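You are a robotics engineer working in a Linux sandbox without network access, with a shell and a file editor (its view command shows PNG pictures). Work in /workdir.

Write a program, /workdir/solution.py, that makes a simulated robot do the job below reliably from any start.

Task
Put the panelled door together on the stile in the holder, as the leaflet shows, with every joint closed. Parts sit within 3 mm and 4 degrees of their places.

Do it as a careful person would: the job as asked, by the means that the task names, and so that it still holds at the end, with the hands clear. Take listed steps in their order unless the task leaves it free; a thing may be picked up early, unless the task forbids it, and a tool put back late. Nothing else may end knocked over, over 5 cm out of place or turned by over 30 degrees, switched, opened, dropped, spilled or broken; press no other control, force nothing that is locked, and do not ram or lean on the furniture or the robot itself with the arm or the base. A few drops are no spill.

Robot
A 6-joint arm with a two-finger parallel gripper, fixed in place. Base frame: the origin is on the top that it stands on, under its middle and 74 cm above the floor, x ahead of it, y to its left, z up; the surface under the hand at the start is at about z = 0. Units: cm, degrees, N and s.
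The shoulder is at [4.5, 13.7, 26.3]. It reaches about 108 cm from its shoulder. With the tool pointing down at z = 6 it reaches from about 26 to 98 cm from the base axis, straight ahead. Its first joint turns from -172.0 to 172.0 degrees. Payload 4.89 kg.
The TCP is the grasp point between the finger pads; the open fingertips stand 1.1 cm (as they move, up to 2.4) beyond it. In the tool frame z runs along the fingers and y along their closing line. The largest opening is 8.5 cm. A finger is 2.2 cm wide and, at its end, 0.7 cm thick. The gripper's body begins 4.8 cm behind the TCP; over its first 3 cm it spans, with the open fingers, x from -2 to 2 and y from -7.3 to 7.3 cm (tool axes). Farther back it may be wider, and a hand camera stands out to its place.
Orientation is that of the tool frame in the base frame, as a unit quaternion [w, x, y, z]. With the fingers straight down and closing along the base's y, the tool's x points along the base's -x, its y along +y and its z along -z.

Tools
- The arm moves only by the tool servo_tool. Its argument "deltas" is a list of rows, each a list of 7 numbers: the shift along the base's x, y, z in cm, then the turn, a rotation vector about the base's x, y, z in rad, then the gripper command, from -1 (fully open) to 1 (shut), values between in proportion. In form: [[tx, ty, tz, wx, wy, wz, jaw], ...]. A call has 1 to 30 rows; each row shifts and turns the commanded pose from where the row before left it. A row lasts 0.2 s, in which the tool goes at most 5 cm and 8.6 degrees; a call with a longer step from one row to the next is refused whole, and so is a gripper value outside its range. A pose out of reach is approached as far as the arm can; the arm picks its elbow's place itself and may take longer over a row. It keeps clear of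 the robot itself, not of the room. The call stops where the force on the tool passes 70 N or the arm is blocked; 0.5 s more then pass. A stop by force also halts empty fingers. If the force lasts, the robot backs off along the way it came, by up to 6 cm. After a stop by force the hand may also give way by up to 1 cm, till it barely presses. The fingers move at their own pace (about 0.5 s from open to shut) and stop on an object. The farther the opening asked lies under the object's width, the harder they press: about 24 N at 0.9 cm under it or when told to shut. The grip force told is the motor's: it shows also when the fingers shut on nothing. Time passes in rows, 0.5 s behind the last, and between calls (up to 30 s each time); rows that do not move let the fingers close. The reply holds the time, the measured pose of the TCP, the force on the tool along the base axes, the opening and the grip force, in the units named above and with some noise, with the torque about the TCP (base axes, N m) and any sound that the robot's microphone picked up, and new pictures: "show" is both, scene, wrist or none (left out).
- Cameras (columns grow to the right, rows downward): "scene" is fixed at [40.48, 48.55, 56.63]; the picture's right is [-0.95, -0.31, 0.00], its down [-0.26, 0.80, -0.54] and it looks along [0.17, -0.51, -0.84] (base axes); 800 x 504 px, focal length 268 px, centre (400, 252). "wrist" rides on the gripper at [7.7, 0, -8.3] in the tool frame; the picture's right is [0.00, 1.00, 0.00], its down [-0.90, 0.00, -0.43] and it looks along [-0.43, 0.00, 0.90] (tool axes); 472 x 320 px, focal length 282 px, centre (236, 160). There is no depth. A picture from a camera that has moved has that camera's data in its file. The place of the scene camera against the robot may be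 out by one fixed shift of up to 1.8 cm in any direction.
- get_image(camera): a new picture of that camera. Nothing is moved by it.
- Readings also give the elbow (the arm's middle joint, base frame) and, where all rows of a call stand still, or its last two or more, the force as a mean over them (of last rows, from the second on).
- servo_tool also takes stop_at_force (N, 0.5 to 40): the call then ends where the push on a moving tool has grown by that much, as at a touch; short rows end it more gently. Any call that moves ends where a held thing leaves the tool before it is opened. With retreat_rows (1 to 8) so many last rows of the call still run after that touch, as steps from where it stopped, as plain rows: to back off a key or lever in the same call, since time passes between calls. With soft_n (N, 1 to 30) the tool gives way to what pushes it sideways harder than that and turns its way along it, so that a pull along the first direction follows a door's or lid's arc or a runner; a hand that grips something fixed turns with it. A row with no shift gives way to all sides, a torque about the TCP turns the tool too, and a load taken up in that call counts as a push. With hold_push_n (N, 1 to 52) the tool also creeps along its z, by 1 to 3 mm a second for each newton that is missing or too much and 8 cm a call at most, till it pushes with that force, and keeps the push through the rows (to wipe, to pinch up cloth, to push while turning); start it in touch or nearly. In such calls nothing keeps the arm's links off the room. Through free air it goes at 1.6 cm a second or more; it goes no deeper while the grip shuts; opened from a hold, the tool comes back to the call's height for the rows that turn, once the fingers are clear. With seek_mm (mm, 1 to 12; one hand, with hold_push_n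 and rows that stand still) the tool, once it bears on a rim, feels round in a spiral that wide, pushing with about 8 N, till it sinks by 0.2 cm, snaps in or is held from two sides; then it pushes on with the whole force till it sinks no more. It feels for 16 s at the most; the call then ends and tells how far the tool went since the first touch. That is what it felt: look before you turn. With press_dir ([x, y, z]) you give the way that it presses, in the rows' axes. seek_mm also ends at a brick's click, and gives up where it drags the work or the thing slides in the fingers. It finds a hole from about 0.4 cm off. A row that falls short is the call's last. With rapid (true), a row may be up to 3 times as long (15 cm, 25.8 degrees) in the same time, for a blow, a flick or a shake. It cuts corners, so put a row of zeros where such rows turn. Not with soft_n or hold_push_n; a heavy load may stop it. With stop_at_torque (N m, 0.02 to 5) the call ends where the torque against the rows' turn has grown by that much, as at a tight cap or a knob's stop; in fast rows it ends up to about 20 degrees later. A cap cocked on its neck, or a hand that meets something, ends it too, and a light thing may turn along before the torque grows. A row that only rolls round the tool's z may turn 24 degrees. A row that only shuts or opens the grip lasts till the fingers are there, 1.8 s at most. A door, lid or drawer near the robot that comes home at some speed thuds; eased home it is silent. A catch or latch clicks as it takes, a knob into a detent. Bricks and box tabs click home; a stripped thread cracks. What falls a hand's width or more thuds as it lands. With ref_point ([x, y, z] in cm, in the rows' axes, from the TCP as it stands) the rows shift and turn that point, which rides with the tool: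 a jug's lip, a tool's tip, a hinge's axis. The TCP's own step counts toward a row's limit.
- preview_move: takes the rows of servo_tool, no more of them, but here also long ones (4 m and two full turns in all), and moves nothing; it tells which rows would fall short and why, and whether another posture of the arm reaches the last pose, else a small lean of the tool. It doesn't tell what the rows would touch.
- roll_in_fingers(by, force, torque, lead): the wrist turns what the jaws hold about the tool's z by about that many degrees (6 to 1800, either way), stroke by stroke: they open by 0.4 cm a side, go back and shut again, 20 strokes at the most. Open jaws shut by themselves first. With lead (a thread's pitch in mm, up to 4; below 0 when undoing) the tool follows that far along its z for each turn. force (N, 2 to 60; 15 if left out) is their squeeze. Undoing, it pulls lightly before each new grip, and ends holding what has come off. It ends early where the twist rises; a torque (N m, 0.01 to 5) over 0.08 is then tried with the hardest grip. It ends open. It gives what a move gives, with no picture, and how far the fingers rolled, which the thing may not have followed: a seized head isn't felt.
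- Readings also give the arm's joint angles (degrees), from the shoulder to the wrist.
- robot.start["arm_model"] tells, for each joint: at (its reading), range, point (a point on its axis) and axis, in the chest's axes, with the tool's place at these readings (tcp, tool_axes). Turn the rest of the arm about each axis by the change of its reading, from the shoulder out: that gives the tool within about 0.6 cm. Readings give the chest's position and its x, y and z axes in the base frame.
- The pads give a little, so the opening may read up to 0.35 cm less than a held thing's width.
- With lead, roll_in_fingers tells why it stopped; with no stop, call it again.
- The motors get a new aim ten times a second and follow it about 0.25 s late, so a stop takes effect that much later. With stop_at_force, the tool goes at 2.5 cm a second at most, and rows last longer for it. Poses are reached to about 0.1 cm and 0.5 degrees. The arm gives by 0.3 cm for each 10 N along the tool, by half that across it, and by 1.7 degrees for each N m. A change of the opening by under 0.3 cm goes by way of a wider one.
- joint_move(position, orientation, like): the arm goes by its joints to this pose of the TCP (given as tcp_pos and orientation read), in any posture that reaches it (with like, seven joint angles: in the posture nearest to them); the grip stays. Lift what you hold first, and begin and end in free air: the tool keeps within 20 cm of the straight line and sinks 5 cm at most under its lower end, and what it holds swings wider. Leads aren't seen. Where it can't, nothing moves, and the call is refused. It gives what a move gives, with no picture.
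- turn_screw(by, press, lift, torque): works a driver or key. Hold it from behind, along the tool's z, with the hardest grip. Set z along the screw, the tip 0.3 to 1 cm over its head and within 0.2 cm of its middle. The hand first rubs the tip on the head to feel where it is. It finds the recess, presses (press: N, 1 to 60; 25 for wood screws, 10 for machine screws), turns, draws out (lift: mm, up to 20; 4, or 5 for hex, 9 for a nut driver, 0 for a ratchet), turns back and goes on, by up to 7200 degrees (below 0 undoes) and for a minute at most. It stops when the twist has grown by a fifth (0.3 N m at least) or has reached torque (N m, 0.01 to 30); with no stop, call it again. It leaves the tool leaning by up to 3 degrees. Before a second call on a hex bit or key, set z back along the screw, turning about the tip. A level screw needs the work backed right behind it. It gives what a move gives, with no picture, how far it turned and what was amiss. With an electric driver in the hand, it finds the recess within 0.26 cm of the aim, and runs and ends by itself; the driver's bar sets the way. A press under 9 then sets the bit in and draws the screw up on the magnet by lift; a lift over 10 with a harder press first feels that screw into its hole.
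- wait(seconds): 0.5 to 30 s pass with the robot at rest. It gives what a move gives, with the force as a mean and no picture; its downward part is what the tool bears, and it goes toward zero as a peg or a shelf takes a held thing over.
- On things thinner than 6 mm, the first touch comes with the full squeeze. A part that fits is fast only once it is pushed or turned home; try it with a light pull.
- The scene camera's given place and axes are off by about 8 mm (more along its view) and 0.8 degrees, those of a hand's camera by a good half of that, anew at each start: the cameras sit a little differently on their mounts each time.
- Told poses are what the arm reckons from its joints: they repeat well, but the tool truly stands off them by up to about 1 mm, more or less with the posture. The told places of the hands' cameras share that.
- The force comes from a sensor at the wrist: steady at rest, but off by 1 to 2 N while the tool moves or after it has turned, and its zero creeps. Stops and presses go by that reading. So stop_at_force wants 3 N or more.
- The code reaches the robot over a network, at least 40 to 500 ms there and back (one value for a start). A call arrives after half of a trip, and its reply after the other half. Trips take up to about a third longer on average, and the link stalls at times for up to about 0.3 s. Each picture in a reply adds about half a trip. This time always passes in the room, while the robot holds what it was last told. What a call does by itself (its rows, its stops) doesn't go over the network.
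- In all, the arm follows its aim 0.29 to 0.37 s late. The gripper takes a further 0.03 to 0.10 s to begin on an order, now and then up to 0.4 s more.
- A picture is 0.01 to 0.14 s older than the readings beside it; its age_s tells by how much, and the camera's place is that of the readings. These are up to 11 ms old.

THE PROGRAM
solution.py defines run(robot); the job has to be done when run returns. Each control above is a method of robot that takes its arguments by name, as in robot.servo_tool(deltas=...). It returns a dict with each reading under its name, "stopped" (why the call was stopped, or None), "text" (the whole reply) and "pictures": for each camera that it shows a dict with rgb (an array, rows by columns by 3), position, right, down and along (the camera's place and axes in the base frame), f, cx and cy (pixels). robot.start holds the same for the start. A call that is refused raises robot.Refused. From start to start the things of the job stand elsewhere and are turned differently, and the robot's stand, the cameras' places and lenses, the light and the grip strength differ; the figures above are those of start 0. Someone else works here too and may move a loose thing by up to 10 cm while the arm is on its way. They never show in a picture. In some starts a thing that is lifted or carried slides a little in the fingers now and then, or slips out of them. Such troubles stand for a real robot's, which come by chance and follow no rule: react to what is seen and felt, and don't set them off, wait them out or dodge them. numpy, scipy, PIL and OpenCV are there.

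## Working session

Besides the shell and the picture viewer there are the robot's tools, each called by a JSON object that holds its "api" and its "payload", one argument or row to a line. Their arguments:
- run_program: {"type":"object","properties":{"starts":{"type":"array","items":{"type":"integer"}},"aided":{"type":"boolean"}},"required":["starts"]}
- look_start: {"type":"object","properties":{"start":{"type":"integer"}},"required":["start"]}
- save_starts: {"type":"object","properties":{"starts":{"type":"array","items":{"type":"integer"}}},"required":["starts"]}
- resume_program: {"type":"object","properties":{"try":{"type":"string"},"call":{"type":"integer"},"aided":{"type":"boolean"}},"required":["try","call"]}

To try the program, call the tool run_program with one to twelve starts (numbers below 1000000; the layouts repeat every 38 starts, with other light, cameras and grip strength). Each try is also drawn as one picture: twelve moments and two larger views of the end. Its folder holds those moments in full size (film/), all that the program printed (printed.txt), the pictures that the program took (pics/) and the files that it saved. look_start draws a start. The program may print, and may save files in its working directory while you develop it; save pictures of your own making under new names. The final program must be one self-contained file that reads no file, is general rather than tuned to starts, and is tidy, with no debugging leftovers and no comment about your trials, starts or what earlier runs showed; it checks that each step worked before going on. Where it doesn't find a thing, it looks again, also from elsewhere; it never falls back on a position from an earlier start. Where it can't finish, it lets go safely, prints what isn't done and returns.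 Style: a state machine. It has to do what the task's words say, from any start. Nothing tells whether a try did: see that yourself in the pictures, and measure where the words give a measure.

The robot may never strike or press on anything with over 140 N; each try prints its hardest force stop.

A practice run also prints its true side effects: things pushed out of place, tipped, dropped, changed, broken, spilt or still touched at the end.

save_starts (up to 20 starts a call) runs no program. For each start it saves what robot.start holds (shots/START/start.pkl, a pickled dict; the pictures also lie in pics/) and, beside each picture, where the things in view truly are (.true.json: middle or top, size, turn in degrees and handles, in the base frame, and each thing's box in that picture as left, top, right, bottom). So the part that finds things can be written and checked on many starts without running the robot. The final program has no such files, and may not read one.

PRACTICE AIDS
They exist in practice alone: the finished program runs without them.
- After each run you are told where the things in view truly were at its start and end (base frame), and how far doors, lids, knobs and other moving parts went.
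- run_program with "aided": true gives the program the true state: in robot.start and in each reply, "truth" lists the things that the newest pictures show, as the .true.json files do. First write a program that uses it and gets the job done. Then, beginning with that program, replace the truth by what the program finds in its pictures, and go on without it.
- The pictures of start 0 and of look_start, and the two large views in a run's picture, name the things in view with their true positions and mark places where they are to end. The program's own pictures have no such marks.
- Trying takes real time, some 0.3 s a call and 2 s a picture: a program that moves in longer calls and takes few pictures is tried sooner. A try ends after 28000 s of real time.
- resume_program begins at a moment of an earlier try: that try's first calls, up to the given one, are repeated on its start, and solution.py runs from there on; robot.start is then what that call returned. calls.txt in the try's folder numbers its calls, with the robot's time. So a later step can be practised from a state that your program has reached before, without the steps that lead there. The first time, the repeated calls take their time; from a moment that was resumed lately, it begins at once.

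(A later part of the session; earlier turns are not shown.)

```bash
cd /workdir && wc -l src/*.py && cat dev/b.sh dev/r.sh dev/s.sh dev/l.sh dev/x_run.py && cat src/k_rescue.py
```

```text
   139 src/a_head.py
    88 src/b_parts.py
   184 src/c_kin.py
   111 src/d_arm.py
   200 src/e_vision.py
   162 src/f_find.py
   126 src/g_bench.py
   221 src/h_hand.py
   248 src/i_survey.py
   233 src/j_join.py
   122 src/k_rescue.py
   236 src/l_job.py
  2070 total
#!/bin/bash
/workdir/dev/build.sh "dev/rec.py dev/dbg.py ${1:-dev/x_run.py}"; cd /workdir; python3 -c "import solution"
#!/bin/bash
# r.sh run call [runfile]
cd /workdir; dev/b.sh $3; python3 -c "
import pickle,base64
S=pickle.load(open('runs/$1/snap.pkl','rb')); print('_RESUME=',base64.b64encode(pickle.dumps(S[$2])))" >> solution.py
[ -n "$AT" ] && echo "_AT='$AT'" >> solution.py; true
#!/bin/bash
# short summary
for d in /workdir/runs/$1_start*; do echo "--- $(basename $d) $(grep -o 'g=[0-9.]*/[1-9][0-9]\.[0-9]' $d/trace.txt | head -1)"; grep -E 'TROUBLE|EVENT|== (take|relay|tip|scoop|rescue)|felt in|\] press|g probe' $d/debug.txt | sed -E 's/ off .*true/ t/; s/(== take [a-z ]*[a-z]) .*/\1/; s/end rail by the/e/; s/^\[[0-9]+\] +(felt|press|g probe)/\1/; s/felt in ([0-9]+) .*/f\1/; s/press [-0-9.]+ ([-0-9.]+) .*/p\1/; s/g probe ([-0-9.]+) .*/w/; s/== take //' | tr '\n' ' ' | cut -c1-${2:-900}; echo; done
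#!/bin/bash
for r in "$@"; do echo "--- $r"; grep -vE 'look at|\]   g |\] groove \[|\] mortise [-0-9.]* \[|== (choose|join|surv|find)|gripped|holder|before|last look|leaflet|parts|\] hold|true-mine|\] panel' /workdir/runs/$r/debug.txt; done
def run(robot):
    robot,job=_begin(robot)
    try: job.run()
    finally: _finish(robot)
# ---------------------------------------------------------------------------------------------
# Getting at parts that lie badly
# ---------------------------------------------------------------------------------------------

ANY_GRASP = {RAIL: ((1.75, 0.8), to_and_fro(15, 3), to_and_fro(2.3, 2)),
             STILE: ((1.75, 0.8), to_and_fro(15, 3), to_and_fro(2.6, 3))}
DRAG_GAP, SCOOP_GAP, SCOOP_SLOPE = 7.5, 5.5, 60


def length_of(part):
    return EX if part.shape is STILE else UP


def remoteness(start, end):
    """A measure of the way between two poses, in which 4 degrees count as much as 1 cm."""
    return np.linalg.norm(step_between(start, end) * [1, 1, 1, 14, 14, 14])


class Rescuer:
    def __init__(self, hand):
        self.hand, self.arm, self.bench = hand, hand.arm, hand.bench

    def relay(self, part, useful=lambda spot: True, roll=0):
        """Takes a rail or stile to an open spot within easy reach; rolled by 45 degrees, it comes to lie flat there.

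        Returns whether there was a way to do so.
        """
        def awkwardness(spot):
            pointing = abs(spot[:3, :3] @ length_of(part) @ level(spot[:3, 3]))
            return abs(np.linalg.norm(spot[:2, 3]) - 55) / 10 - 2 * pointing + np.linalg.norm(spot[:3, 3] - part.place) / 30

        grasps = grasps_for(part, *ANY_GRASP[part.shape])
        spots = [spot for spot in self.bench.free_spots(part, 6, 180) if remoteness(spot, part.pose) > 8]
        for spot in sorted(spots, key=awkwardness)[:40]:
            goal = spot @ pose(rotation(length_of(part), roll))
            plan = self.hand.plan_transfer(part, grasps, [goal], (APPROACH, 0))
            if plan and useful(spot):
                self.hand.take(part, plan)
                self.hand.lay(goal)
                return True
        return False

    def drag(self, part, goal):
        """Presses on a part with the fingertips and draws it over the bench. Returns whether there was a way to do so."""
        hand, arm, start = self.hand, self.arm, self.bench.resting(part, part.place)
        if not self.bench.can_slide(part, start, goal):
            return False
        planner, across = hand.planner(DRAG_GAP, without=part), np.cross(part.up, length_of(part))
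        way = [shifted(frame, (part.place[2] - start[2, 3]) * UP) for frame in [start] + between(start, goal, 2)]
        way = np.array([shifted(way[0], 5 * UP), *way, goal, shifted(goal, 6 * UP)])
        for lean, ahead in itertools.product(to_and_fro(15, 3), (across, -across)):
            tools = way @ pressing(part.half_height * part.up, part.up, ahead, lean, DRAG_GAP)
            joints, room = planner.rate(tools)
            if room.min() > 0.3 and np.abs(np.diff(joints, axis=0)).max() < 45:
                arm.open_to(DRAG_GAP)
                hand.go(tools[0])
                hand.touch(-7 * UP, 3, pace=0.2)
                rows = between(arm.aim, shifted(tools[-2], (arm.aim[2, 3] - tools[-2, 2, 3]) * UP), 0.3)
                for first in range(0, len(rows), 30):
                    hand.check(arm.send(rows[first:first + 30], hold_push_n=6, press_dir=[0, 0, -1]))
                    rows = [shifted(row, (arm.tool[2, 3] - row[2, 3]) * UP) for row in rows]
                    arm.aim = shifted(arm.aim, (arm.tool[2, 3] - arm.aim[2, 3]) * UP)
                hand.shift(6 * UP)
                return True
        return False

    def drag_clear(self, part):
        """Draws a part into the open. Returns whether there was a way to do so."""
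        spots = [spot for spot in self.bench.free_spots(part, 3, 15) if remoteness(spot, part.pose) > 5]
        return any(self.drag(part, spot) for spot in spots[:80])

    def scoop_way(self, spot, grasp):
        """Tool poses that wedge the lower finger under a panel at a backstop and tilt it up; and the tilted pose."""
        out = spot[:3, 2]
        foot = spot[:3, 3] - (PANEL_HEIGHT / 2 + BACKSTOP_GAP) * out - 0.7 * UP

        def at(radius, slope):
            return foot + radius * heading(slope)[:2] @ [out, UP]

        tilted = pose(axes_from(at(1, SCOOP_SLOPE) - foot, spot[:3, 0]), at(PANEL_HEIGHT / 2 + 0.25, SCOOP_SLOPE))
        last = tilted @ grasp.pose
        tip = apply(last, [0, np.copysign(SCOOP_GAP / 2, -last[2, 1]), fingertip(SCOOP_GAP)])
        radius = np.linalg.norm(tip - foot)
        arc = np.linspace((PANEL_HEIGHT - 1.2, 1.7), (radius, np.degrees(np.arcsin((tip - foot)[2] / radius))), 40)
        return np.array([shifted(last, at(*place) - tip) for place in [(PANEL_HEIGHT + 4, 1.2), *arc]]), tilted

    def scoop(self, panel, grasp, way, tilted):
        hand, arm = self.hand, self.arm
        arm.open_to(SCOOP_GAP)
        hand.go(shifted(way[0], 5 * UP))
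        hand.settle(shifted(way[0], UP))
        hand.touch(-2 * UP, 3, pace=0.06)
        hand.shift(0.03 * UP)
        hand.touch(way[1, :3, 3] - way[0, :3, 3], 12, pace=0.15)
        hand.check(arm.send(between(arm.aim, way[6], 0.2) + list(way[7:])))
        panel.pose = tilted
        hand.grip(panel, grasp)

    def raise_panel(self, panel, goals, stroke):
        """A flat panel is too wide for the fingers. If it lies at a backstop, it is tilted up and gripped, and the
        Plan to set it is returned; else it is drawn toward one."""
        planner = self.hand.planner(SCOOP_GAP, without=panel)
        grasps = grasps_for(Part(panel.shape, np.eye(4)), (5,), (0,), (0,))
        options = [(panel.pose @ turn, spot) for turn in (np.eye(4), *HALF_TURN.values()) for spot in self.bench.backstops(panel)]
        options = [(start, spot) for start, spot in options if start[2, 1] * spot[2, 1] > 0 and start[:3, 2] @ spot[:3, 2] > 0]
        for (start, spot), grasp in itertools.product(sorted(options, key=lambda option: remoteness(*option)), grasps):
            way, tilted = self.scoop_way(spot, grasp)
            joints, room = planner.rate([shifted(tool, 0.5 * UP) for tool in way[::4]] + [shifted(way[0], 5 * UP)])
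            if room.min() < 0 or np.ptp(joints[:, 5]) > 90:
                continue
            panel.pose, plan = start, self.hand.plan_transfer(panel, [grasp], goals, stroke, tilted)
            debug("backstop", spot[:3, 3], remoteness(start, spot), bool(plan))
            if plan and remoteness(start, spot) < 2.8:
                self.scoop(panel, grasp, *self.scoop_way(shifted(spot, apply(inverse(spot), panel.place)[0] * spot[:3, 0]), grasp))
                return plan
            if plan and self.drag(panel, spot):
                return None
        if not self.drag_clear(panel):
            raise Trouble(f"the arm cannot get at the {panel.shape.name}")
        return None
```

```bash
cd /workdir && cat src/l_job.py
```

```text
# ---------------------------------------------------------------------------------------------
# The job
# ---------------------------------------------------------------------------------------------

ATTEMPTS = 9
HOME = (-0.5, 0.28)  # how far above its place the top of a part may be felt


@dataclass
class Method:
    """How a kind of part is joined."""
    join: callable
    stroke: tuple  # from and to which height above its place it is lowered
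    grasps: tuple  # the depths, leans and shifts of its grasps
    press_at: tuple  # where along it the fingertips press it home
    regrip: tuple  # how deep it is gripped again if it stands high, and along which axis it is then worked


@dataclass
class Step:
    """One part of the leaflet, with its place in the door's frame and the half turns that it may have there."""
    name: str
    shape: Shape
    place: tuple
    turns: str
    method: Method


STILE_LEANS = (0, 15, -15, 30, -30, 38, 45, 52)
RAIL_LEANS = (45, 37, 53, 30, 60, 22, 15, -30, -22, -15)
INTO_HOLDER = Method(Joiner.first_stile, (7, 0), ((1.75,), STILE_LEANS, (0, 2, -2, 5, -5, 8, -8)), (0, 15, -15), (1.5, EX))
INTO_MORTISE = Method(Joiner.rail, (5, 0), ((1.75,), RAIL_LEANS, (0, 2, -2)), (0,), (4, EX))
INTO_GROOVES = Method(Joiner.panel, (18, 0), ((5,), (0, 15, -15, 22, 30), (0, 1.5, -1.5)), (0,), (5, EY))
ONTO_TENONS = Method(Joiner.closing_stile, (5, 2.2), ((1.1,), STILE_LEANS, (-2.5, -5, -8, 7.5)),
                     (MIDDLE_MORTISE, END_MORTISE, -END_MORTISE), (2, EX))
STEPS = [
    Step("first stile", STILE, (0, 0, 0), "-", INTO_HOLDER),
    Step("middle rail", RAIL, (MIDDLE_MORTISE, 0, 8), "-xyz", INTO_MORTISE),
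    Step("end rail by the short panel", RAIL, (END_MORTISE, 0, 8), "yz", INTO_MORTISE),
    Step("end rail by the long panel", RAIL, (-END_MORTISE, 0, 8), "-x", INTO_MORTISE),
    Step("long panel", LONG_PANEL, (-6, 0, 7.95), "-z", INTO_GROOVES),
    Step("short panel", SHORT_PANEL, (9.5, 0, 7.95), "-z", INTO_GROOVES),
    Step("closing stile", STILE, (0, 0, 16), "x", ONTO_TENONS),
]


class Job:
    """A state machine. Each state is a method that returns the next one; Trouble in a state leads to recover.

    find_holder -> survey -> choose -> take -> join -> press -> choose ... -> withdraw
    Parts that lie badly go from choose through rearrange or scoop, and back to survey.
    """

    def __init__(self, robot):
        self.bench = Bench()
        self.hand = Hand(robot, self.bench)
        self.surveyor, self.rescuer = Surveyor(self.hand), Rescuer(self.hand)
        self.step = self.part = self.plan = None
        self.origins = {}
        self.checked = set()
        self.attempts = collections.Counter()

    def run(self):
        state = self.find_holder
        while state:
            debug_state(self, state)
            try:
                state = state()
            except Trouble as trouble:
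                print(f"{state.__name__}: {trouble}")
                debug("TROUBLE", trouble)
                state = None if state == self.withdraw else self.again(self.recover)
        left = [step.name for step in STEPS if step.name not in self.checked]
        print(f"Not done: {', '.join(left)}." if left else "The door is together, and every joint was felt closed.")

    def again(self, state):
        """The given state, unless the next part has taken too many attempts."""
        self.attempts[len(self.bench.fitted)] += 1
        return state if self.attempts[len(self.bench.fitted)] < ATTEMPTS else self.withdraw

    @property
    def goals(self):
        bench = self.bench
        door = shifted(bench.holder @ HALF_TURN["z"], SEAT * UP) if bench.door is None else bench.door
        return [door @ pose(place=self.step.place) @ HALF_TURN.get(turn, np.eye(4)) for turn in self.step.turns]

    def plan_for(self, part, start=None):
        method = self.step.method
        return self.hand.plan_transfer(part, grasps_for(part, *method.grasps), self.goals, method.stroke, start)

    def candidates(self):
        """The loose parts that are, or may be, the one for this step, each read as far as it can be."""
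        step, surveyor = self.step, self.surveyor
        if step.shape is RAIL:
            twin = step.name == "middle rail"
            return [rail for rail in surveyor.read_rails() if not rail.read or rail.grooves[-1] == twin]
        if step.shape is STILE:
            stiles = sorted(self.bench.loose_of(STILE), key=lambda stile: stile.lies_flat)[:1]
            for stile in stiles:
                surveyor.read_stile(stile)
            return stiles
        surveyor.look_in_rack()
        return self.bench.loose_of(step.shape)

    def find_holder(self):
        self.surveyor.find_holder()
        self.surveyor.find_leaflet()
        return self.survey

    def survey(self):
        self.surveyor.survey()
        return self.choose

    def choose(self):
        """Picks the next step of the leaflet, the part for it, and the way to get that part."""
        bench = self.bench
        self.step = next((step for step in STEPS if step.name not in self.checked), None)
        self.part = max((part for part in bench.loose if part.askew), key=lambda part: part.place[2], default=None)
        if self.step is None:
            return self.withdraw
        if self.part:
            return self.rearrange
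        if self.step.name in bench.fitted:
            return self.press
        parts = self.candidates()
        if not parts:
            return self.feel_for_part
        self.part = min(parts, key=lambda part: (not part.read, np.linalg.norm(part.place)))
        if self.part.shape in PANELS and self.part.lies_flat:
            return self.scoop
        options = [(part, self.plan_for(part)) for part in parts if part.read or part.shape in PANELS]
        options = [(part, plan) for part, plan in options if plan]
        if not options:
            return self.rearrange
        self.part, self.plan = min(options, key=lambda option: option[1].cost)
        return self.take

    def rearrange(self):
        """Moves a part that lies askew, cannot be read or cannot be taken straight to the door."""
        part, rescuer = self.part, self.rescuer
        if part.shape in PANELS:
            moved = part.askew and rescuer.drag_clear(part)
        elif part.shape is STILE and not part.lies_flat and self.bench.fitted:
            moved = rescuer.relay(part, roll=45)
        else:
            moved = rescuer.relay(part, lambda spot: not part.read or self.plan_for(part, spot)) or rescuer.drag_clear(part)
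        if not moved:
            raise Trouble(f"the arm cannot get at the {part.shape.name}")
        return self.again(self.survey)

    def scoop(self):
        self.plan = self.rescuer.raise_panel(self.part, self.goals, self.step.method.stroke)
        return self.join if self.plan else self.again(self.survey)

    def feel_for_part(self):
        """A part that is nowhere to be seen may have slipped into its place."""
        step = self.step
        if step.name in self.origins:
            excess = Joiner(self.hand, self.goals[0]).press(step.shape, 0, start=step.method.stroke[0])
            if excess > HOME[0]:
                self.bench.fitted[step.name] = Part(step.shape, shifted(self.goals[0], excess * UP))
                return self.press
        raise Trouble(f"the {step.name} was not found")

    def take(self):
        self.origins[self.step.name] = self.part.pose
        self.hand.take(self.part, self.plan)
        return self.join

    def join(self):
        self.step.method.join(Joiner(self.hand, self.plan.goal, self.plan.setting))
        self.bench.fitted[self.step.name] = Part(self.step.shape, shifted(self.plan.goal, UP))
        return self.press

    def press(self):
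        """Presses the set part home, and feels by its height that its joints are closed."""
        bench, step, goal = self.bench, self.step, self.goals[0]
        joiner, (first, *others), (depth, axis) = Joiner(self.hand, goal), step.method.press_at, step.method.regrip
        for side in (1, -1, 1, -1, 0):
            excess = joiner.press(step.shape, first)
            if excess < HOME[0]:
                del bench.fitted[step.name]
                raise Trouble(f"the {step.name} is not in its place")
            if excess < HOME[1] and all(HOME[0] < joiner.press(step.shape, x) < HOME[1] for x in others):
                bench.fitted[step.name].pose = goal
                return self.accept
            if side and excess >= HOME[1]:
                joiner.work_home(excess, depth, side * goal[:3, :3] @ axis)
        raise Trouble(f"the {step.name} does not go home")

    def accept(self):
        """Ticks off a step. The first stile, as it is seen in the holder, gives the places of all other parts."""
        if self.step is STEPS[0]:
            stile = self.bench.fitted[self.step.name]
            self.surveyor.read_stile(stile)
            if not stile.read:
                raise Trouble("the stile in the holder cannot be read")
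            self.bench.door = stile.pose
        self.checked.add(self.step.name)
        self.hand.tried.clear()
        return self.choose

    def put_back(self):
        """Lifts the held part clear of the door and lays it where it came from, or in the open."""
        hand, part = self.hand, self.hand.held
        hand.arm.relax()
        clear = self.goals[0][2, 3] + self.step.method.stroke[0] + 2
        hand.shift(max(clear - hand.carried[2, 3], 1) * UP, pace=0.5)
        origin = self.origins[self.step.name] if part.shape in PANELS else part.pose
        hand.lay(next(iter(self.bench.free_spots(part, 3, 15)), origin) if part.askew else origin)

    def recover(self):
        """Frees the hand, and looks over the bench again."""
        hand, arm = self.hand, self.hand.arm
        if hand.held:
            self.put_back()
        elif arm.jaw > -1:
            arm.open_to(arm.gap + 1)
            hand.shift(6 * UP)
        return self.survey if self.bench.holder is not None else self.find_holder

    def withdraw(self):
        """Sets down whatever is still held, and takes the hand up and away."""
        hand = self.hand
        if hand.held:
            with contextlib.suppress(Trouble):
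                self.put_back()
        if hand.held:
            hand.touch(-hand.carried[2, 3] * UP, 5, pace=0.3)
            hand.release()
        hand.arm.open_to(max(hand.arm.gap + 1, 3))
        hand.arm.line(shifted(hand.arm.aim, np.clip(40 - hand.arm.aim[2, 3], 0, 15) * UP))


def run(robot):
    Job(robot).run()
```

```bash
cd /workdir && cat src/a_head.py src/b_parts.py src/d_arm.py
```

```text
"""Puts a panelled door together on the stile in the holder.

The order is the leaflet's: stile, twin-grooved rail, end rails, panels, closing stile.
Lengths are in cm, angles in degrees and forces in N; a pose is a 4 x 4 matrix in the base frame.
"""
import collections
import contextlib
import copy
import itertools
from dataclasses import dataclass, field

import cv2
import numpy as np
from scipy.ndimage import gaussian_filter1d
from scipy.optimize import least_squares
from scipy.spatial import KDTree
from scipy.spatial.transform import Rotation


class Trouble(Exception):
    """A step did not work; the state machine decides what follows."""


# ---------------------------------------------------------------------------------------------
# Geometry
# ---------------------------------------------------------------------------------------------

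EX, EY, UP = np.eye(3)


def unit(v):
    return np.asarray(v, float) / np.linalg.norm(v, axis=-1, keepdims=True)


def level(v):
    """The horizontal direction of a vector."""
    return unit([v[0], v[1], 0.0])


def heading(degrees):
    return np.array([np.cos(np.radians(degrees)), np.sin(np.radians(degrees)), 0.0])


def to_and_fro(step, count):
    """0, +step, -step, +2 step, -2 step and so on."""
    return [0.0] + [side * step * n for n in range(1, count + 1) for side in (1, -1)]


def rotation(axis, degrees):
    """The rotation matrix (or matrices, for many angles) about an axis."""
    return Rotation.from_rotvec(np.multiply.outer(np.radians(degrees), unit(axis))).as_matrix()


def pose(axes=np.eye(3), place=(0, 0, 0)):
    result = np.eye(4)
    result[:3, :3], result[:3, 3] = axes, place
    return result


def axes_from(z, x):
    """Axes with the given z, and x as near to the given one as it can be."""
    z = unit(z)
    x = unit(x - z * np.dot(x, z))
    return np.column_stack([x, np.cross(z, x), z])


def apply(frame, points):
    return np.asarray(points, float) @ frame[:3, :3].T + frame[:3, 3]


def inverse(frame):
    return pose(frame[:3, :3].T, -frame[:3, :3].T @ frame[:3, 3])


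def shifted(frame, by):
    return pose(frame[:3, :3], frame[:3, 3] + by)


def turned(frame, axis, degrees, about):
    turn = rotation(axis, degrees)
    return pose(turn @ frame[:3, :3], about + turn @ (frame[:3, 3] - about))


def stepped(frame, step):
    """A pose after a shift and a turn about its own origin, both given in the base axes; or many of each."""
    result = np.array(frame, float)
    result[..., :3, :3] = Rotation.from_rotvec(step[..., 3:]).as_matrix() @ frame[..., :3, :3]
    result[..., :3, 3] += step[..., :3]
    return result


def step_between(start, end):
    turn = Rotation.from_matrix(end[:3, :3] @ start[:3, :3].T).as_rotvec()
    return np.r_[end[:3, 3] - start[:3, 3], turn]


def upright(frame):
    """A pose's axes, turned by the least that makes one of them vertical."""
    index = np.abs(frame[2, :3]).argmax()
    tilt = np.cross(frame[:3, index] * np.sign(frame[2, index]), UP)
    return rotation(tilt + 1e-12 * EX, np.degrees(np.arcsin(np.linalg.norm(tilt)))) @ frame[:3, :3]


@dataclass
class Box:
    pose: np.ndarray
    half: np.ndarray
    padding: float = 0.0

    def placed(self, frame):
        return Box(frame @ self.pose, self.half, self.padding)

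    def distance(self, points):
        """Signed distance of points from the box."""
        outside = np.abs(apply(inverse(self.pose), points)) - self.half
        return np.linalg.norm(np.maximum(outside, 0), axis=-1) + np.minimum(outside.max(-1), 0) - self.padding

    def hides(self, points, eye):
        """Which of the lines of sight from the eye to the points pass through the box."""
        to_box = inverse(self.pose)
        start = apply(to_box, eye)
        ray = apply(to_box, points) - start
        ray = np.where(np.abs(ray) < 1e-9, 1e-9, ray)
        a, b = (-self.half - start) / ray, (self.half - start) / ray
        enter, leave = np.minimum(a, b).max(-1), np.maximum(a, b).min(-1)
        return (enter < leave) & (leave > 0) & (enter < 0.995)

    def spheres(self):
        """Rows of (x, y, z, radius) that fill the box."""
        radius = self.half.min()
        spans = [np.linspace(-h, h, 1 + int(np.ceil(h - 1e-6))) for h in self.half - radius]
        centres = apply(self.pose, list(itertools.product(*spans)))
        return np.c_[centres, np.full(len(centres), radius)]


def box(centre, half, padding=0.0):
    return Box(pose(place=centre), np.array(half, float), padding)


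# ---------------------------------------------------------------------------------------------
# The parts. In a part's own frame x runs along the stiles, y through the door and z up the rails.
# ---------------------------------------------------------------------------------------------

GROOVE_DEPTH, MIDDLE_MORTISE, END_MORTISE, PANEL_HEIGHT = 0.8, 3.5, 15.5, 13.5
EDGE = np.dtype([("point", float, 3), ("outward", float, 3), ("facing", float, 3), ("side", int)])


def outline(centre, u, v, hole=False, sides=(0, 1, 2, 3)):
    """Sample points on the sides (+u, -u, +v, -v) of a rectangle that faces along u x v.

    "outward" leads from the light side of an edge to its dark side: off a face, or into a hole.
    """
    result = []
    for side in sides:
        across, along = [(u, v), (-u, v), (v, u), (-v, u)][side]
        length = np.linalg.norm(along)
        reach = max(1 - 0.4 / length, 0.3)
        samples = np.zeros(int(np.clip(5 * length, 4, 36)), EDGE)
        samples["point"] = centre + across + np.outer(np.linspace(-reach, reach, len(samples)), along)
        samples["outward"] = unit(-across if hole else across)
        samples["facing"] = unit(np.cross(u, v))
        result.append(samples)
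    return result


class Shape:
    """A rigid thing: the boxes that it fills and the edges by which it is recognised."""

    def __init__(self, name, boxes, sides):
        self.name, self.boxes = name, boxes
        self.filling = np.vstack([part.spheres() for part in boxes] or [np.zeros((0, 4))])
        self.edges = np.concatenate(sides)
        self.edges["side"] = np.repeat(np.arange(len(sides)), [len(side) for side in sides])

    def at(self, frame):
        return [part.placed(frame) for part in self.boxes]


def rail_shape():
    sides = []
    for face in (1, -1):
        sides += outline(face * EY, 6 * UP, 2 * face * EX) + outline(2 * face * EX, face * EY, 6 * UP)
        for end in (1, -1):
            sides += outline(0.33 * face * EY + 7.2 * end * UP, 0.8 * end * UP, 1.2 * face * end * EX, sides=(0, 2, 3))
    return Shape("rail", [box([0, 0, 0], [2, 1, 6]), box([0, 0, 0], [1.2, 0.33, 8])], sides)


def stile_shape():
    sides = outline(EY, 2 * UP, 17.5 * EX) + outline(-EY, 17.5 * EX, 2 * UP)
    sides += outline(2 * UP, 17.5 * EX, EY) + outline(-2 * UP, EY, 17.5 * EX)
    sides += outline(2 * UP, 16.72 * EX, 0.36 * EY, hole=True)
    sides += outline((2 - GROOVE_DEPTH) * UP + MIDDLE_MORTISE * EX, 1.22 * EX, 0.36 * EY, hole=True, sides=(0, 1))
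    return Shape("stile", [box([0, 0, 0], [17.5, 1, 2])], sides)


def panel_shape(name, half_width):
    sides = outline(6.75 * UP, half_width * EX, 0.25 * EY)
    for face in (1, -1):
        sides += outline(0.25 * face * EY + UP, 5.7 * UP, half_width * face * EX, sides=(2, 3))
    return Shape(name, [box([0, 0, 0], [half_width, 0.2, 6.7]), box([0, 0, 0], [half_width - 2, 0.7, 4.7])], sides)


def finger_shape():
    """The dark pads of the open fingers, in the tool frame."""
    sides = []
    for side in (1, -1):
        sides += outline(np.array([0, 4.26 * side, -0.5]), 1.6 * UP, -1.1 * side * EX, True, (0, 2 + (side < 0)))
        sides += outline(np.array([0, 4.39 * side, -0.5]), 1.6 * UP, -1.1 * side * EX, True, (2 + (side > 0),))
    return Shape("fingers", [], sides)


RAIL, STILE, FINGERS = rail_shape(), stile_shape(), finger_shape()
LONG_PANEL, SHORT_PANEL = panel_shape("long panel", 8.2), panel_shape("short panel", 4.7)
PANELS = (LONG_PANEL, SHORT_PANEL)
RACK, PANEL_IN_RACK = box([0, 0, 1.6], [6, 7.5, 1.6]), 8.55
LEAFLET_PAGE = pose(rotation(EX, -27), [0, -2.9, 13.25])
LEAFLET = [Box(LEAFLET_PAGE, np.array([21.5, 1, 15.3])),
           Box(pose(rotation(EX, 12.5), [0, 6.7, 13.25]), np.array([21.5, 1, 14]))]
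HOLDER_TOP, SEAT = 3.0, 3.2
HOLDER_RIM = outline(HOLDER_TOP * UP, 20 * EX, 3.6 * EY)
HOLDER = Shape("holder", [box([0, 0, 1.5], [20, 3.6, 1.5])], HOLDER_RIM)
EMPTY_HOLDER = Shape("empty holder", HOLDER.boxes,
                     HOLDER_RIM + outline(HOLDER_TOP * UP, 17.55 * EX, 1.06 * EY, hole=True))
FILLED_HOLDER = Shape("holder with its stile", HOLDER.boxes + STILE.at(pose(place=SEAT * UP)),
                      HOLDER_RIM + outline((SEAT + 2) * UP, 16.72 * EX, 0.36 * EY, hole=True))


# ---------------------------------------------------------------------------------------------
# Moving the arm
# ---------------------------------------------------------------------------------------------

SENSOR_BACK = 14.0
FELL_SHORT = "the arm does not reach its pose"


def between(start, end, pace):
    """Poses, one a row, on the straight way from start to end."""
    step = step_between(start, end)
    count = 1 + int(max(np.linalg.norm(step[:3]) / pace, np.linalg.norm(step[3:]) / min(0.1, pace / 12)))
    return [stepped(start, step * (row + 1) / count) for row in range(count)]


def eased(count):
    """Shares of a move for so many rows, starting and ending gently."""
    speeds = np.minimum(np.minimum(np.arange(count), np.arange(count)[::-1]) + 1, 3)
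    return np.cumsum(speeds) / speeds.sum()


class Arm:
    """Sends rows to the robot and keeps track of the commanded pose and the last reading."""

    def __init__(self, robot):
        self.robot = robot
        self.kinematics = Kinematics(robot.start)
        self.reading = robot.start
        self.aim = self.tool
        self.jaw = -1.0

    @property
    def tool(self):
        return pose(Rotation.from_quat(np.roll(self.reading["orientation"], -1)).as_matrix(), self.reading["tcp_pos"])

    @property
    def joints(self):
        return np.delete(np.array(self.reading["joint angles"], float), 2)

    @property
    def gap(self):
        return self.reading["finger_gap"]

    @property
    def sensor(self):
        return apply(self.tool, -SENSOR_BACK * UP)

    @property
    def force(self):
        return np.array(self.reading.get("mean force", self.reading["wrist_force"]))

    @property
    def torque(self):
        """The torque (N cm) about the wrist's sensor, where the force reading's drift does not enter it."""
        return 100 * np.array(self.reading["moment"]) + np.cross(SENSOR_BACK * self.tool[:3, 2], self.reading["wrist_force"])

    def send(self, poses, **options):
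        """Goes through the poses, one a row. Returns why the arm stopped short, or None."""
        for first in range(0, len(poses), 30):
            chunk = list(poses[first:first + 30])
            rows = [[*step_between(a, b).tolist(), self.jaw] for a, b in zip([self.aim] + chunk, chunk)]
            try:
                self.reading = self.robot.servo_tool(deltas=rows, **options)
            except self.robot.Refused as refusal:
                raise Trouble(f"a move was refused: {refusal}") from refusal
            stopped = self.reading["stopped"] or (FELL_SHORT if "out of reach" in self.reading["text"] else None)
            self.aim = self.tool if stopped else chunk[-1]
            if stopped:
                return stopped
        return None

    def line(self, goal, pace=2.0, rest=0, **options):
        """Goes straight to a pose at so many cm a row. Returns why the arm stopped short, or None."""
        return self.send(between(self.aim, goal, pace) + [goal] * rest, **options)

    def touch(self, shift, force, pace):
        """Shifts the tool till it meets something, which it then rests against. Returns whether it did."""
        start, way = self.aim, unit(shift)
        stopped = self.line(shifted(start, shift), pace, stop_at_force=force)
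        if stopped:
            self.aim = shifted(start, way * np.dot(self.tool[:3, 3] - start[:3, 3], way))
        return bool(stopped)

    def follow(self, route, pace):
        """Goes through joint waypoints. Returns why the arm stopped short, or None."""
        rows = []
        for a, b in zip(route, route[1:]):
            for count in itertools.count(1 + int(np.abs(b - a).max() / (2.2 * pace))):
                tools = self.kinematics.chain(a + np.outer(np.r_[0, eased(count)], b - a))[0]
                steps = np.array([step_between(*pair) for pair in zip(tools, tools[1:])])
                if np.linalg.norm(steps.reshape(-1, 2, 3) * [[1], [34]], axis=2).max() < pace:
                    rows.extend(tools[1:])
                    break
        stopped = self.send(between(self.aim, rows[0], pace) + rows[1:] + rows[-1:])
        return stopped or (FELL_SHORT if np.abs(self.joints - route[-1]).max() > 15 else None)

    def set_gap(self, gap):
        self.jaw = float(np.clip(1 - 2 * gap / FULL_GAP, -1, 1))

    def open_to(self, gap):
        before = self.jaw
        self.set_gap(gap)
        if self.jaw != before:
            self.send([self.aim] * 4)

    def relax(self):
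        """Lets the tool give way till nothing strains it."""
        self.send([self.aim] * 8, soft_n=2)
        self.aim = self.tool
```

```bash
cd /workdir && cat src/g_bench.py src/h_hand.py
```

```text
# ---------------------------------------------------------------------------------------------
# What is known about the bench
# ---------------------------------------------------------------------------------------------

HALF_TURN = {name: pose(rotation(axis, 180)) for name, axis in zip("xyz", np.eye(3))}
KIT = {STILE: 2, RAIL: 3, LONG_PANEL: 1, SHORT_PANEL: 1}
BENCH_TOP = (65, 40)
BACKSTOP_GAP = 0.6


@dataclass(eq=False)
class Part:
    """A rail's grooves are noted by side (+1 or -1 along its x); a part is "read" once its frame is certain,
    and "askew" if it leans or lies on something."""
    shape: Shape
    pose: np.ndarray
    askew: bool = False
    read: bool = False
    grooves: dict = field(default_factory=dict)

    @property
    def place(self):
        return self.pose[:3, 3]

    @property
    def boxes(self):
        return self.shape.at(self.pose)

    @property
    def up(self):
        """The direction in the part's own frame, along one of its axes, that points most nearly upward."""
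        return np.round(upright(self.pose)[2])

    @property
    def lies_flat(self):
        return bool(self.up[1])

    @property
    def half_height(self):
        return max(np.abs(self.up) @ solid.half for solid in self.shape.boxes)


class Bench:
    """The holder's frame has x along the holder and y toward the robot's side; the door's x points to the short panel."""

    def __init__(self):
        self.holder = self.door = self.leaflet = self.rack = None
        self.loose = []
        self.fitted = {}
        self.surveyed = False

    def set_holder(self, frame):
        facing_robot = np.dot(frame[:2, 1], frame[:2, 3]) < 0
        self.holder = frame if facing_robot else frame @ HALF_TURN["z"]

    def point(self, *places):
        return apply(self.holder, places)

    def carries(self, points, margin=0.0):
        """Which of the points are over the bench top."""
        return (np.abs(apply(inverse(self.holder), points)[..., :2]) < np.subtract(BENCH_TOP, margin)).all(-1)

    def loose_of(self, shape):
        return [part for part in self.loose if part.shape is shape]

    def missing(self, shape):
        """Whether a part of this shape has yet to be found."""
        return sum(part.shape is shape for part in [*self.loose, *self.fitted.values()]) < KIT[shape]

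    def solids(self, without=None):
        """The boxes of everything that has been found on the bench."""
        boxes = HOLDER.at(self.holder)
        for part in [*self.loose, *self.fitted.values()]:
            boxes += part.boxes if part is not without else []
        if self.rack is not None:
            boxes.append(RACK.placed(self.rack))
        if self.leaflet is not None:
            boxes += [board.placed(self.leaflet) for board in LEAFLET]
        return boxes

    def gaps(self, part, frames):
        """How far each sphere of a part would be from all other things, and from the bench's edge, in each pose."""
        frames, spheres = np.asarray(frames), part.shape.filling
        points = spheres[:, :3] @ frames[:, :3, :3].transpose(0, 2, 1) + frames[:, None, :3, 3]
        to_edge = (BENCH_TOP - np.abs(apply(inverse(self.holder), points)[..., :2])).min(-1)
        return np.min([to_edge] + [solid.distance(points) for solid in self.solids(part) + STAND], axis=0) - spheres[:, 3]

    def resting(self, part, place, turn=0):
        """The pose of a part that rests on the bench at a place, the same way up as now."""
        return pose(rotation(UP, turn) @ upright(part.pose), [*place[:2], self.holder[2, 3] + part.half_height])

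    def free_spots(self, part, room, turn):
        """Poses in which a part would rest with so much room round it, turned by up to so much; the nearest first."""
        trials = np.random.default_rng(0).uniform((-50, -32, -turn), (50, 32, turn), (1500, 3))
        spots = np.array([self.resting(part, apply(self.holder, [x, y, 0]), angle) for x, y, angle in trials])
        return sorted(spots[self.gaps(part, spots).min(1) > room], key=lambda spot: np.linalg.norm(spot[:3, 3] - part.place))

    def can_slide(self, part, start, end):
        """Whether a part can slide straight from one pose to another without running into anything."""
        overlap = np.maximum(0.2 - self.gaps(part, [start] + between(start, end, 1.5)), 0).sum(1)
        return (overlap <= 1.3 * np.minimum.accumulate(overlap) + 0.1).all()

    def backstops(self, panel):
        """Poses in which a flat panel has its lower edge just before a side of the holder or of the rack."""
        spots = []
        for block, angle in itertools.product([*HOLDER.at(self.holder), RACK.placed(self.rack)], range(0, 360, 90)):
            out, aside = heading(angle), heading(angle + 90)
            reach = np.abs(aside) @ block.half - 4
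            for shift in np.linspace(-reach, reach, max(1 + int(reach), 0)):
                place = (np.abs(out) @ block.half + PANEL_HEIGHT / 2 + BACKSTOP_GAP) * out + shift * aside
                spots.append(block.pose @ pose(axes_from(out, aside), place + (0.7 - block.half[2]) * UP))
        return [spot for spot, gaps in zip(spots, self.gaps(panel, spots)) if gaps.min() > 0.2]

    def obstacles(self, without=None):
        """What the arm keeps off: the bench, the things on it, and the unseen room behind them."""
        boxes = [box([0, 0, -50], [300, 300, 50])]
        if self.holder is None:
            return boxes
        unseen = [box([0, -88, 0], [300, 50, 300])]
        if self.leaflet is None:
            unseen.append(box([0, -28, 0], [70, 20, 27]))
        if not self.surveyed:
            unseen.append(box([0, 0, 0], [70, 40, 16]))
        return boxes + self.solids(without) + [space.placed(self.holder) for space in unseen]


# ---------------------------------------------------------------------------------------------
# The hand: looking, taking, carrying and letting go
# ---------------------------------------------------------------------------------------------

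APPROACH = 7.5


@dataclass
class Grasp:
    """The tool's pose in a part's frame, and the part's width between the fingers."""
    pose: np.ndarray
    width: float
    cost: float

    @property
    def opening(self):
        return max(self.width + 1.0, 3.0)


@dataclass
class Plan:
    """How a part is taken and where it is set, with the arm's posture at both places."""
    grasp: Grasp
    goal: np.ndarray
    taking: int
    setting: int
    cost: float


def grasps_for(part, depths, leans, shifts):
    """Grasps from above across a part, the hand leaning along its length; the earlier choices are preferred."""
    up, length = part.up, UP if part.shape is RAIL else EX
    width = 2 * max(abs(np.cross(up, length) @ solid.half) for solid in part.shape.boxes)
    result = []
    for choices in itertools.product(enumerate(depths), enumerate(leans), enumerate(shifts)) if 0 < width < 5 else ():
        ranks, (depth, lean, shift) = zip(*choices)
        cos, sin, _ = heading(lean)
        height = part.half_height - depth + fingertip(width) * cos + 1.1 * abs(sin)
        for ahead in (length, -length):
            place = height * up + shift * length - 1.3 * sin * ahead
            result.append(Grasp(pose(axes_from(sin * ahead - cos * up, ahead), place), width, sum(ranks) + 9 * ranks[0]))
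    return result


def pressing(point, up, ahead, lean, gap):
    """The tool pose in which the fingertips' lowest edge is at a point, with the hand leaning by so many degrees."""
    cos, sin, _ = heading(lean)
    return pose(axes_from(sin * ahead - cos * up, ahead), point) @ pose(place=(1.1 * np.sign(lean), 0, -fingertip(gap)))


class Hand:
    def __init__(self, robot, bench):
        self.robot, self.bench, self.arm = robot, bench, Arm(robot)
        self.mount = np.eye(4)
        self.held = None
        self.hold = np.eye(4)
        self.held_gap = 0.0
        self.tried = []

    def planner(self, gap=None, without=None, loaded=True):
        load = self.held.shape.at(self.hold) if self.held and loaded else ()
        return Planner(self.arm.kinematics, self.bench.obstacles(without), self.arm.gap if gap is None else gap, load)

    def check(self, stopped):
        """Raises Trouble if the held part is gone or a move stopped short."""
        if self.held and abs(self.arm.gap - self.held_gap) > 0.5:
            name, self.held = self.held.shape.name, None
            raise Trouble(f"the {name} slipped out of the fingers")
        if stopped:
            raise Trouble(stopped)

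    def go(self, goal, posture=1):
        """Takes the tool to a pose along a free path, which is planned afresh if the arm cannot follow it."""
        planner = self.planner()
        joints = planner.kinematics.solve(goal, posture)[0]
        for margin in (2.0, 3.5, 0.8):
            route = None if np.isnan(joints[0]) else planner.path(self.arm.joints, joints, margin)
            stopped = FELL_SHORT if route is None else self.arm.follow(route, pace=3.5 if self.held else 4.2)
            if stopped != FELL_SHORT:
                break
        self.check(stopped)

    def slide(self, goal, pace=1.5, **options):
        """A straight move that must not meet anything."""
        self.check(self.arm.line(goal, pace, **options))

    def shift(self, by, pace=1.5, **options):
        self.slide(shifted(self.arm.aim, by), pace, **options)

    def touch(self, shift, force, pace=0.12):
        """A slow straight move that ends at a touch. Returns whether there was one."""
        touched = self.arm.touch(shift, force, pace)
        self.check(None)
        return touched

    def settle(self, goal):
        """Goes to a near pose in free air, and trims the command till the readings agree with it."""
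        self.slide(goal, rest=1)
        for _ in range(2):
            error = step_between(self.arm.tool, goal)
            if np.linalg.norm(error[:3]) > 1 or np.linalg.norm(error[3:]) > 0.05:
                raise Trouble(FELL_SHORT)
            if np.linalg.norm(error[:3]) < 0.03 and np.linalg.norm(error[3:]) < 0.002:
                break
            self.slide(stepped(self.arm.aim, error), rest=1)

    def picture(self):
        tool, gap = self.arm.tool, self.arm.gap
        fingers = [box([0, side * (gap / 2 + 1), fingertip(gap) - 5], [1.2, 1, 5.1]).placed(tool) for side in (1, -1)]
        return View(self.robot.get_image(camera="wrist")["pictures"]["wrist"], self.mount, fingers)

    def look(self, points, eyes):
        """A wrist picture of all the points, from the first of the camera places that the arm can take, or None."""
        points = np.asarray(points, float)
        aims = np.array(list(itertools.product(range(0, 360, 15), (0, -10, 10, -18, 18), (0, -14, 14))))
        turns = Rotation.from_euler("ZXY", aims, degrees=True).as_matrix()
        self.arm.open_to(FULL_GAP)
        planner = self.planner()
        for eye in eyes:
            cameras = np.tile(pose(place=eye), (len(aims), 1, 1))
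            cameras[:, :3, :3] = axes_from(points.mean(0) - eye, heading(7)) @ turns
            local = np.einsum("nji,kj->nki", cameras[:, :3, :3], points - eye)
            x, y = np.abs(local[..., 0] / local[..., 2]), local[..., 1] / local[..., 2]
            framed = ((x < 0.8) & (np.abs(y) < 0.53) & ((y < 0.17) | (x < 0.29))).all(1)
            if not framed.any():
                continue
            tools = cameras[framed] @ inverse(CAMERA_IN_TOOL)
            joints, room = planner.rate(tools)
            cost = travel(self.arm.joints, joints) + np.abs(aims[framed, 1:]).sum(1) - 6 * np.minimum(room, 4)
            for index in sorted(np.flatnonzero(room > 1.5), key=cost.__getitem__)[:2]:
                if planner.path(self.arm.joints, joints[index]) is not None:
                    self.go(tools[index])
                    return self.picture()
        return None

    def plan_transfer(self, part, grasps, goals, stroke, start=None):
        """The best Plan to take a part and to lower it over a stroke (from, to) above one of the goals, or None."""
        if not grasps:
            return None
        planner = self.planner(grasps[0].opening, without=part)
        start = part.pose if start is None else start
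        picks = np.array([start @ grasp.pose for grasp in grasps])
        pick_joints, pick_room = planner.rate_strokes(picks, [APPROACH * UP])
        options = [(index, goal) for index in np.flatnonzero(pick_room >= 0) for goal in goals]
        if not options:
            return None
        chosen = [index for index, _ in options]
        places = np.array([shifted(goal, stroke[1] * UP) @ grasps[index].pose for index, goal in options])
        joints, room = planner.rate_strokes(places, [(stroke[0] - stroke[1]) * UP, -5 * places[:, :3, 2]])
        cost = np.array([grasps[index].cost for index in chosen]) + travel(pick_joints[chosen], joints) / 60
        cost += strain(joints) + strain(pick_joints[chosen])
        for tried in self.tried:
            cost += 4 * (np.abs(picks[chosen] - tried)[:, :3] * [1, 1, 1, 0.02] < 0.1).all((1, 2))
        cost[(room < 0) | (places[:, 2, 2] > 0.05)] = np.inf
        best = cost.argmin()
        index, goal = options[best]
        plan = Plan(grasps[index], goal, np.sign(pick_joints[index, 4]), np.sign(joints[best, 4]), cost[best])
        return plan if np.isfinite(plan.cost) else None

    def take(self, part, plan):
        """Looks once more at a lying part from just above, grips it and lifts it."""
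        grasp, lying = plan.grasp, part.shape in LIES and not part.askew
        up = part.pose[:3, :3] @ part.up
        self.tried.append(part.pose @ grasp.pose)
        self.arm.open_to(FULL_GAP if lying else grasp.opening)
        self.go(shifted(part.pose @ grasp.pose, APPROACH * UP), plan.taking)
        if lying:
            self.confirm(part, self.picture())
        goal = part.pose @ grasp.pose
        self.arm.open_to(grasp.opening)
        self.settle(shifted(goal, (2.5 if part.shape in LIES else 6) * up))
        self.shift(np.dot(goal[:3, 3] - self.arm.tool[:3, 3], up) * up, pace=0.3, stop_at_force=6)
        self.grip(part, grasp)

    def confirm(self, part, view):
        """Measures a part again in a picture; it must still be about where it was."""
        frame, support, _ = fit([view], part.shape, part.pose, screens=self.bench.solids(part))
        debug("look at", part.shape.name, support, step_between(part.pose, frame) * [1, 1, 1, 57, 57, 57])
        if support < (0.68 if part.shape is RAIL else 0.5):
            raise Trouble(f"the {part.shape.name} is no longer where it was seen")
        part.pose = frame

    def grip(self, part, grasp):
        """Shuts the fingers on the part between them and lifts it."""
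        self.arm.open_to(grasp.width + 0.1)
        self.arm.open_to(0)
        debug("gripped", self.arm.gap)
        if not -0.5 < self.arm.gap - grasp.width < 0.25:
            raise Trouble(f"the fingers did not close on the {part.shape.name}")
        error = step_between(inverse(grasp.pose), inverse(self.arm.tool) @ part.pose)
        self.hold = stepped(inverse(grasp.pose), error * [1, 0, 1, 0, 1, 0])
        self.held, self.held_gap = part, self.arm.gap
        self.bench.loose.remove(part)
        self.shift(2 * UP, pace=0.5)
        self.shift((APPROACH - 2) * UP)

    @property
    def carried(self):
        """The pose of the held part."""
        return self.arm.tool @ self.hold

    def tool_for(self, frame):
        """The tool pose that gives the held part this pose."""
        return frame @ inverse(self.hold)

    def lay(self, frame):
        """Sets the held part down on the bench or in the rack."""
        tool = self.tool_for(frame)
        joints, _ = self.planner(loaded=False).rate_strokes(tool[None], [APPROACH * UP])
        self.go(shifted(tool, APPROACH * UP), -1 if joints[0, 4] < 0 else 1)
        self.settle(shifted(tool, 3.5 * UP))
        self.touch(-5 * UP, 5, pace=0.2)
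        self.release()

    def release(self, back=5.0):
        """Opens the fingers a little and draws them back along their length."""
        self.held = None
        self.arm.open_to(self.held_gap + 1.2)
        self.slide(self.arm.aim @ pose(place=-back * UP), pace=1.0)
```

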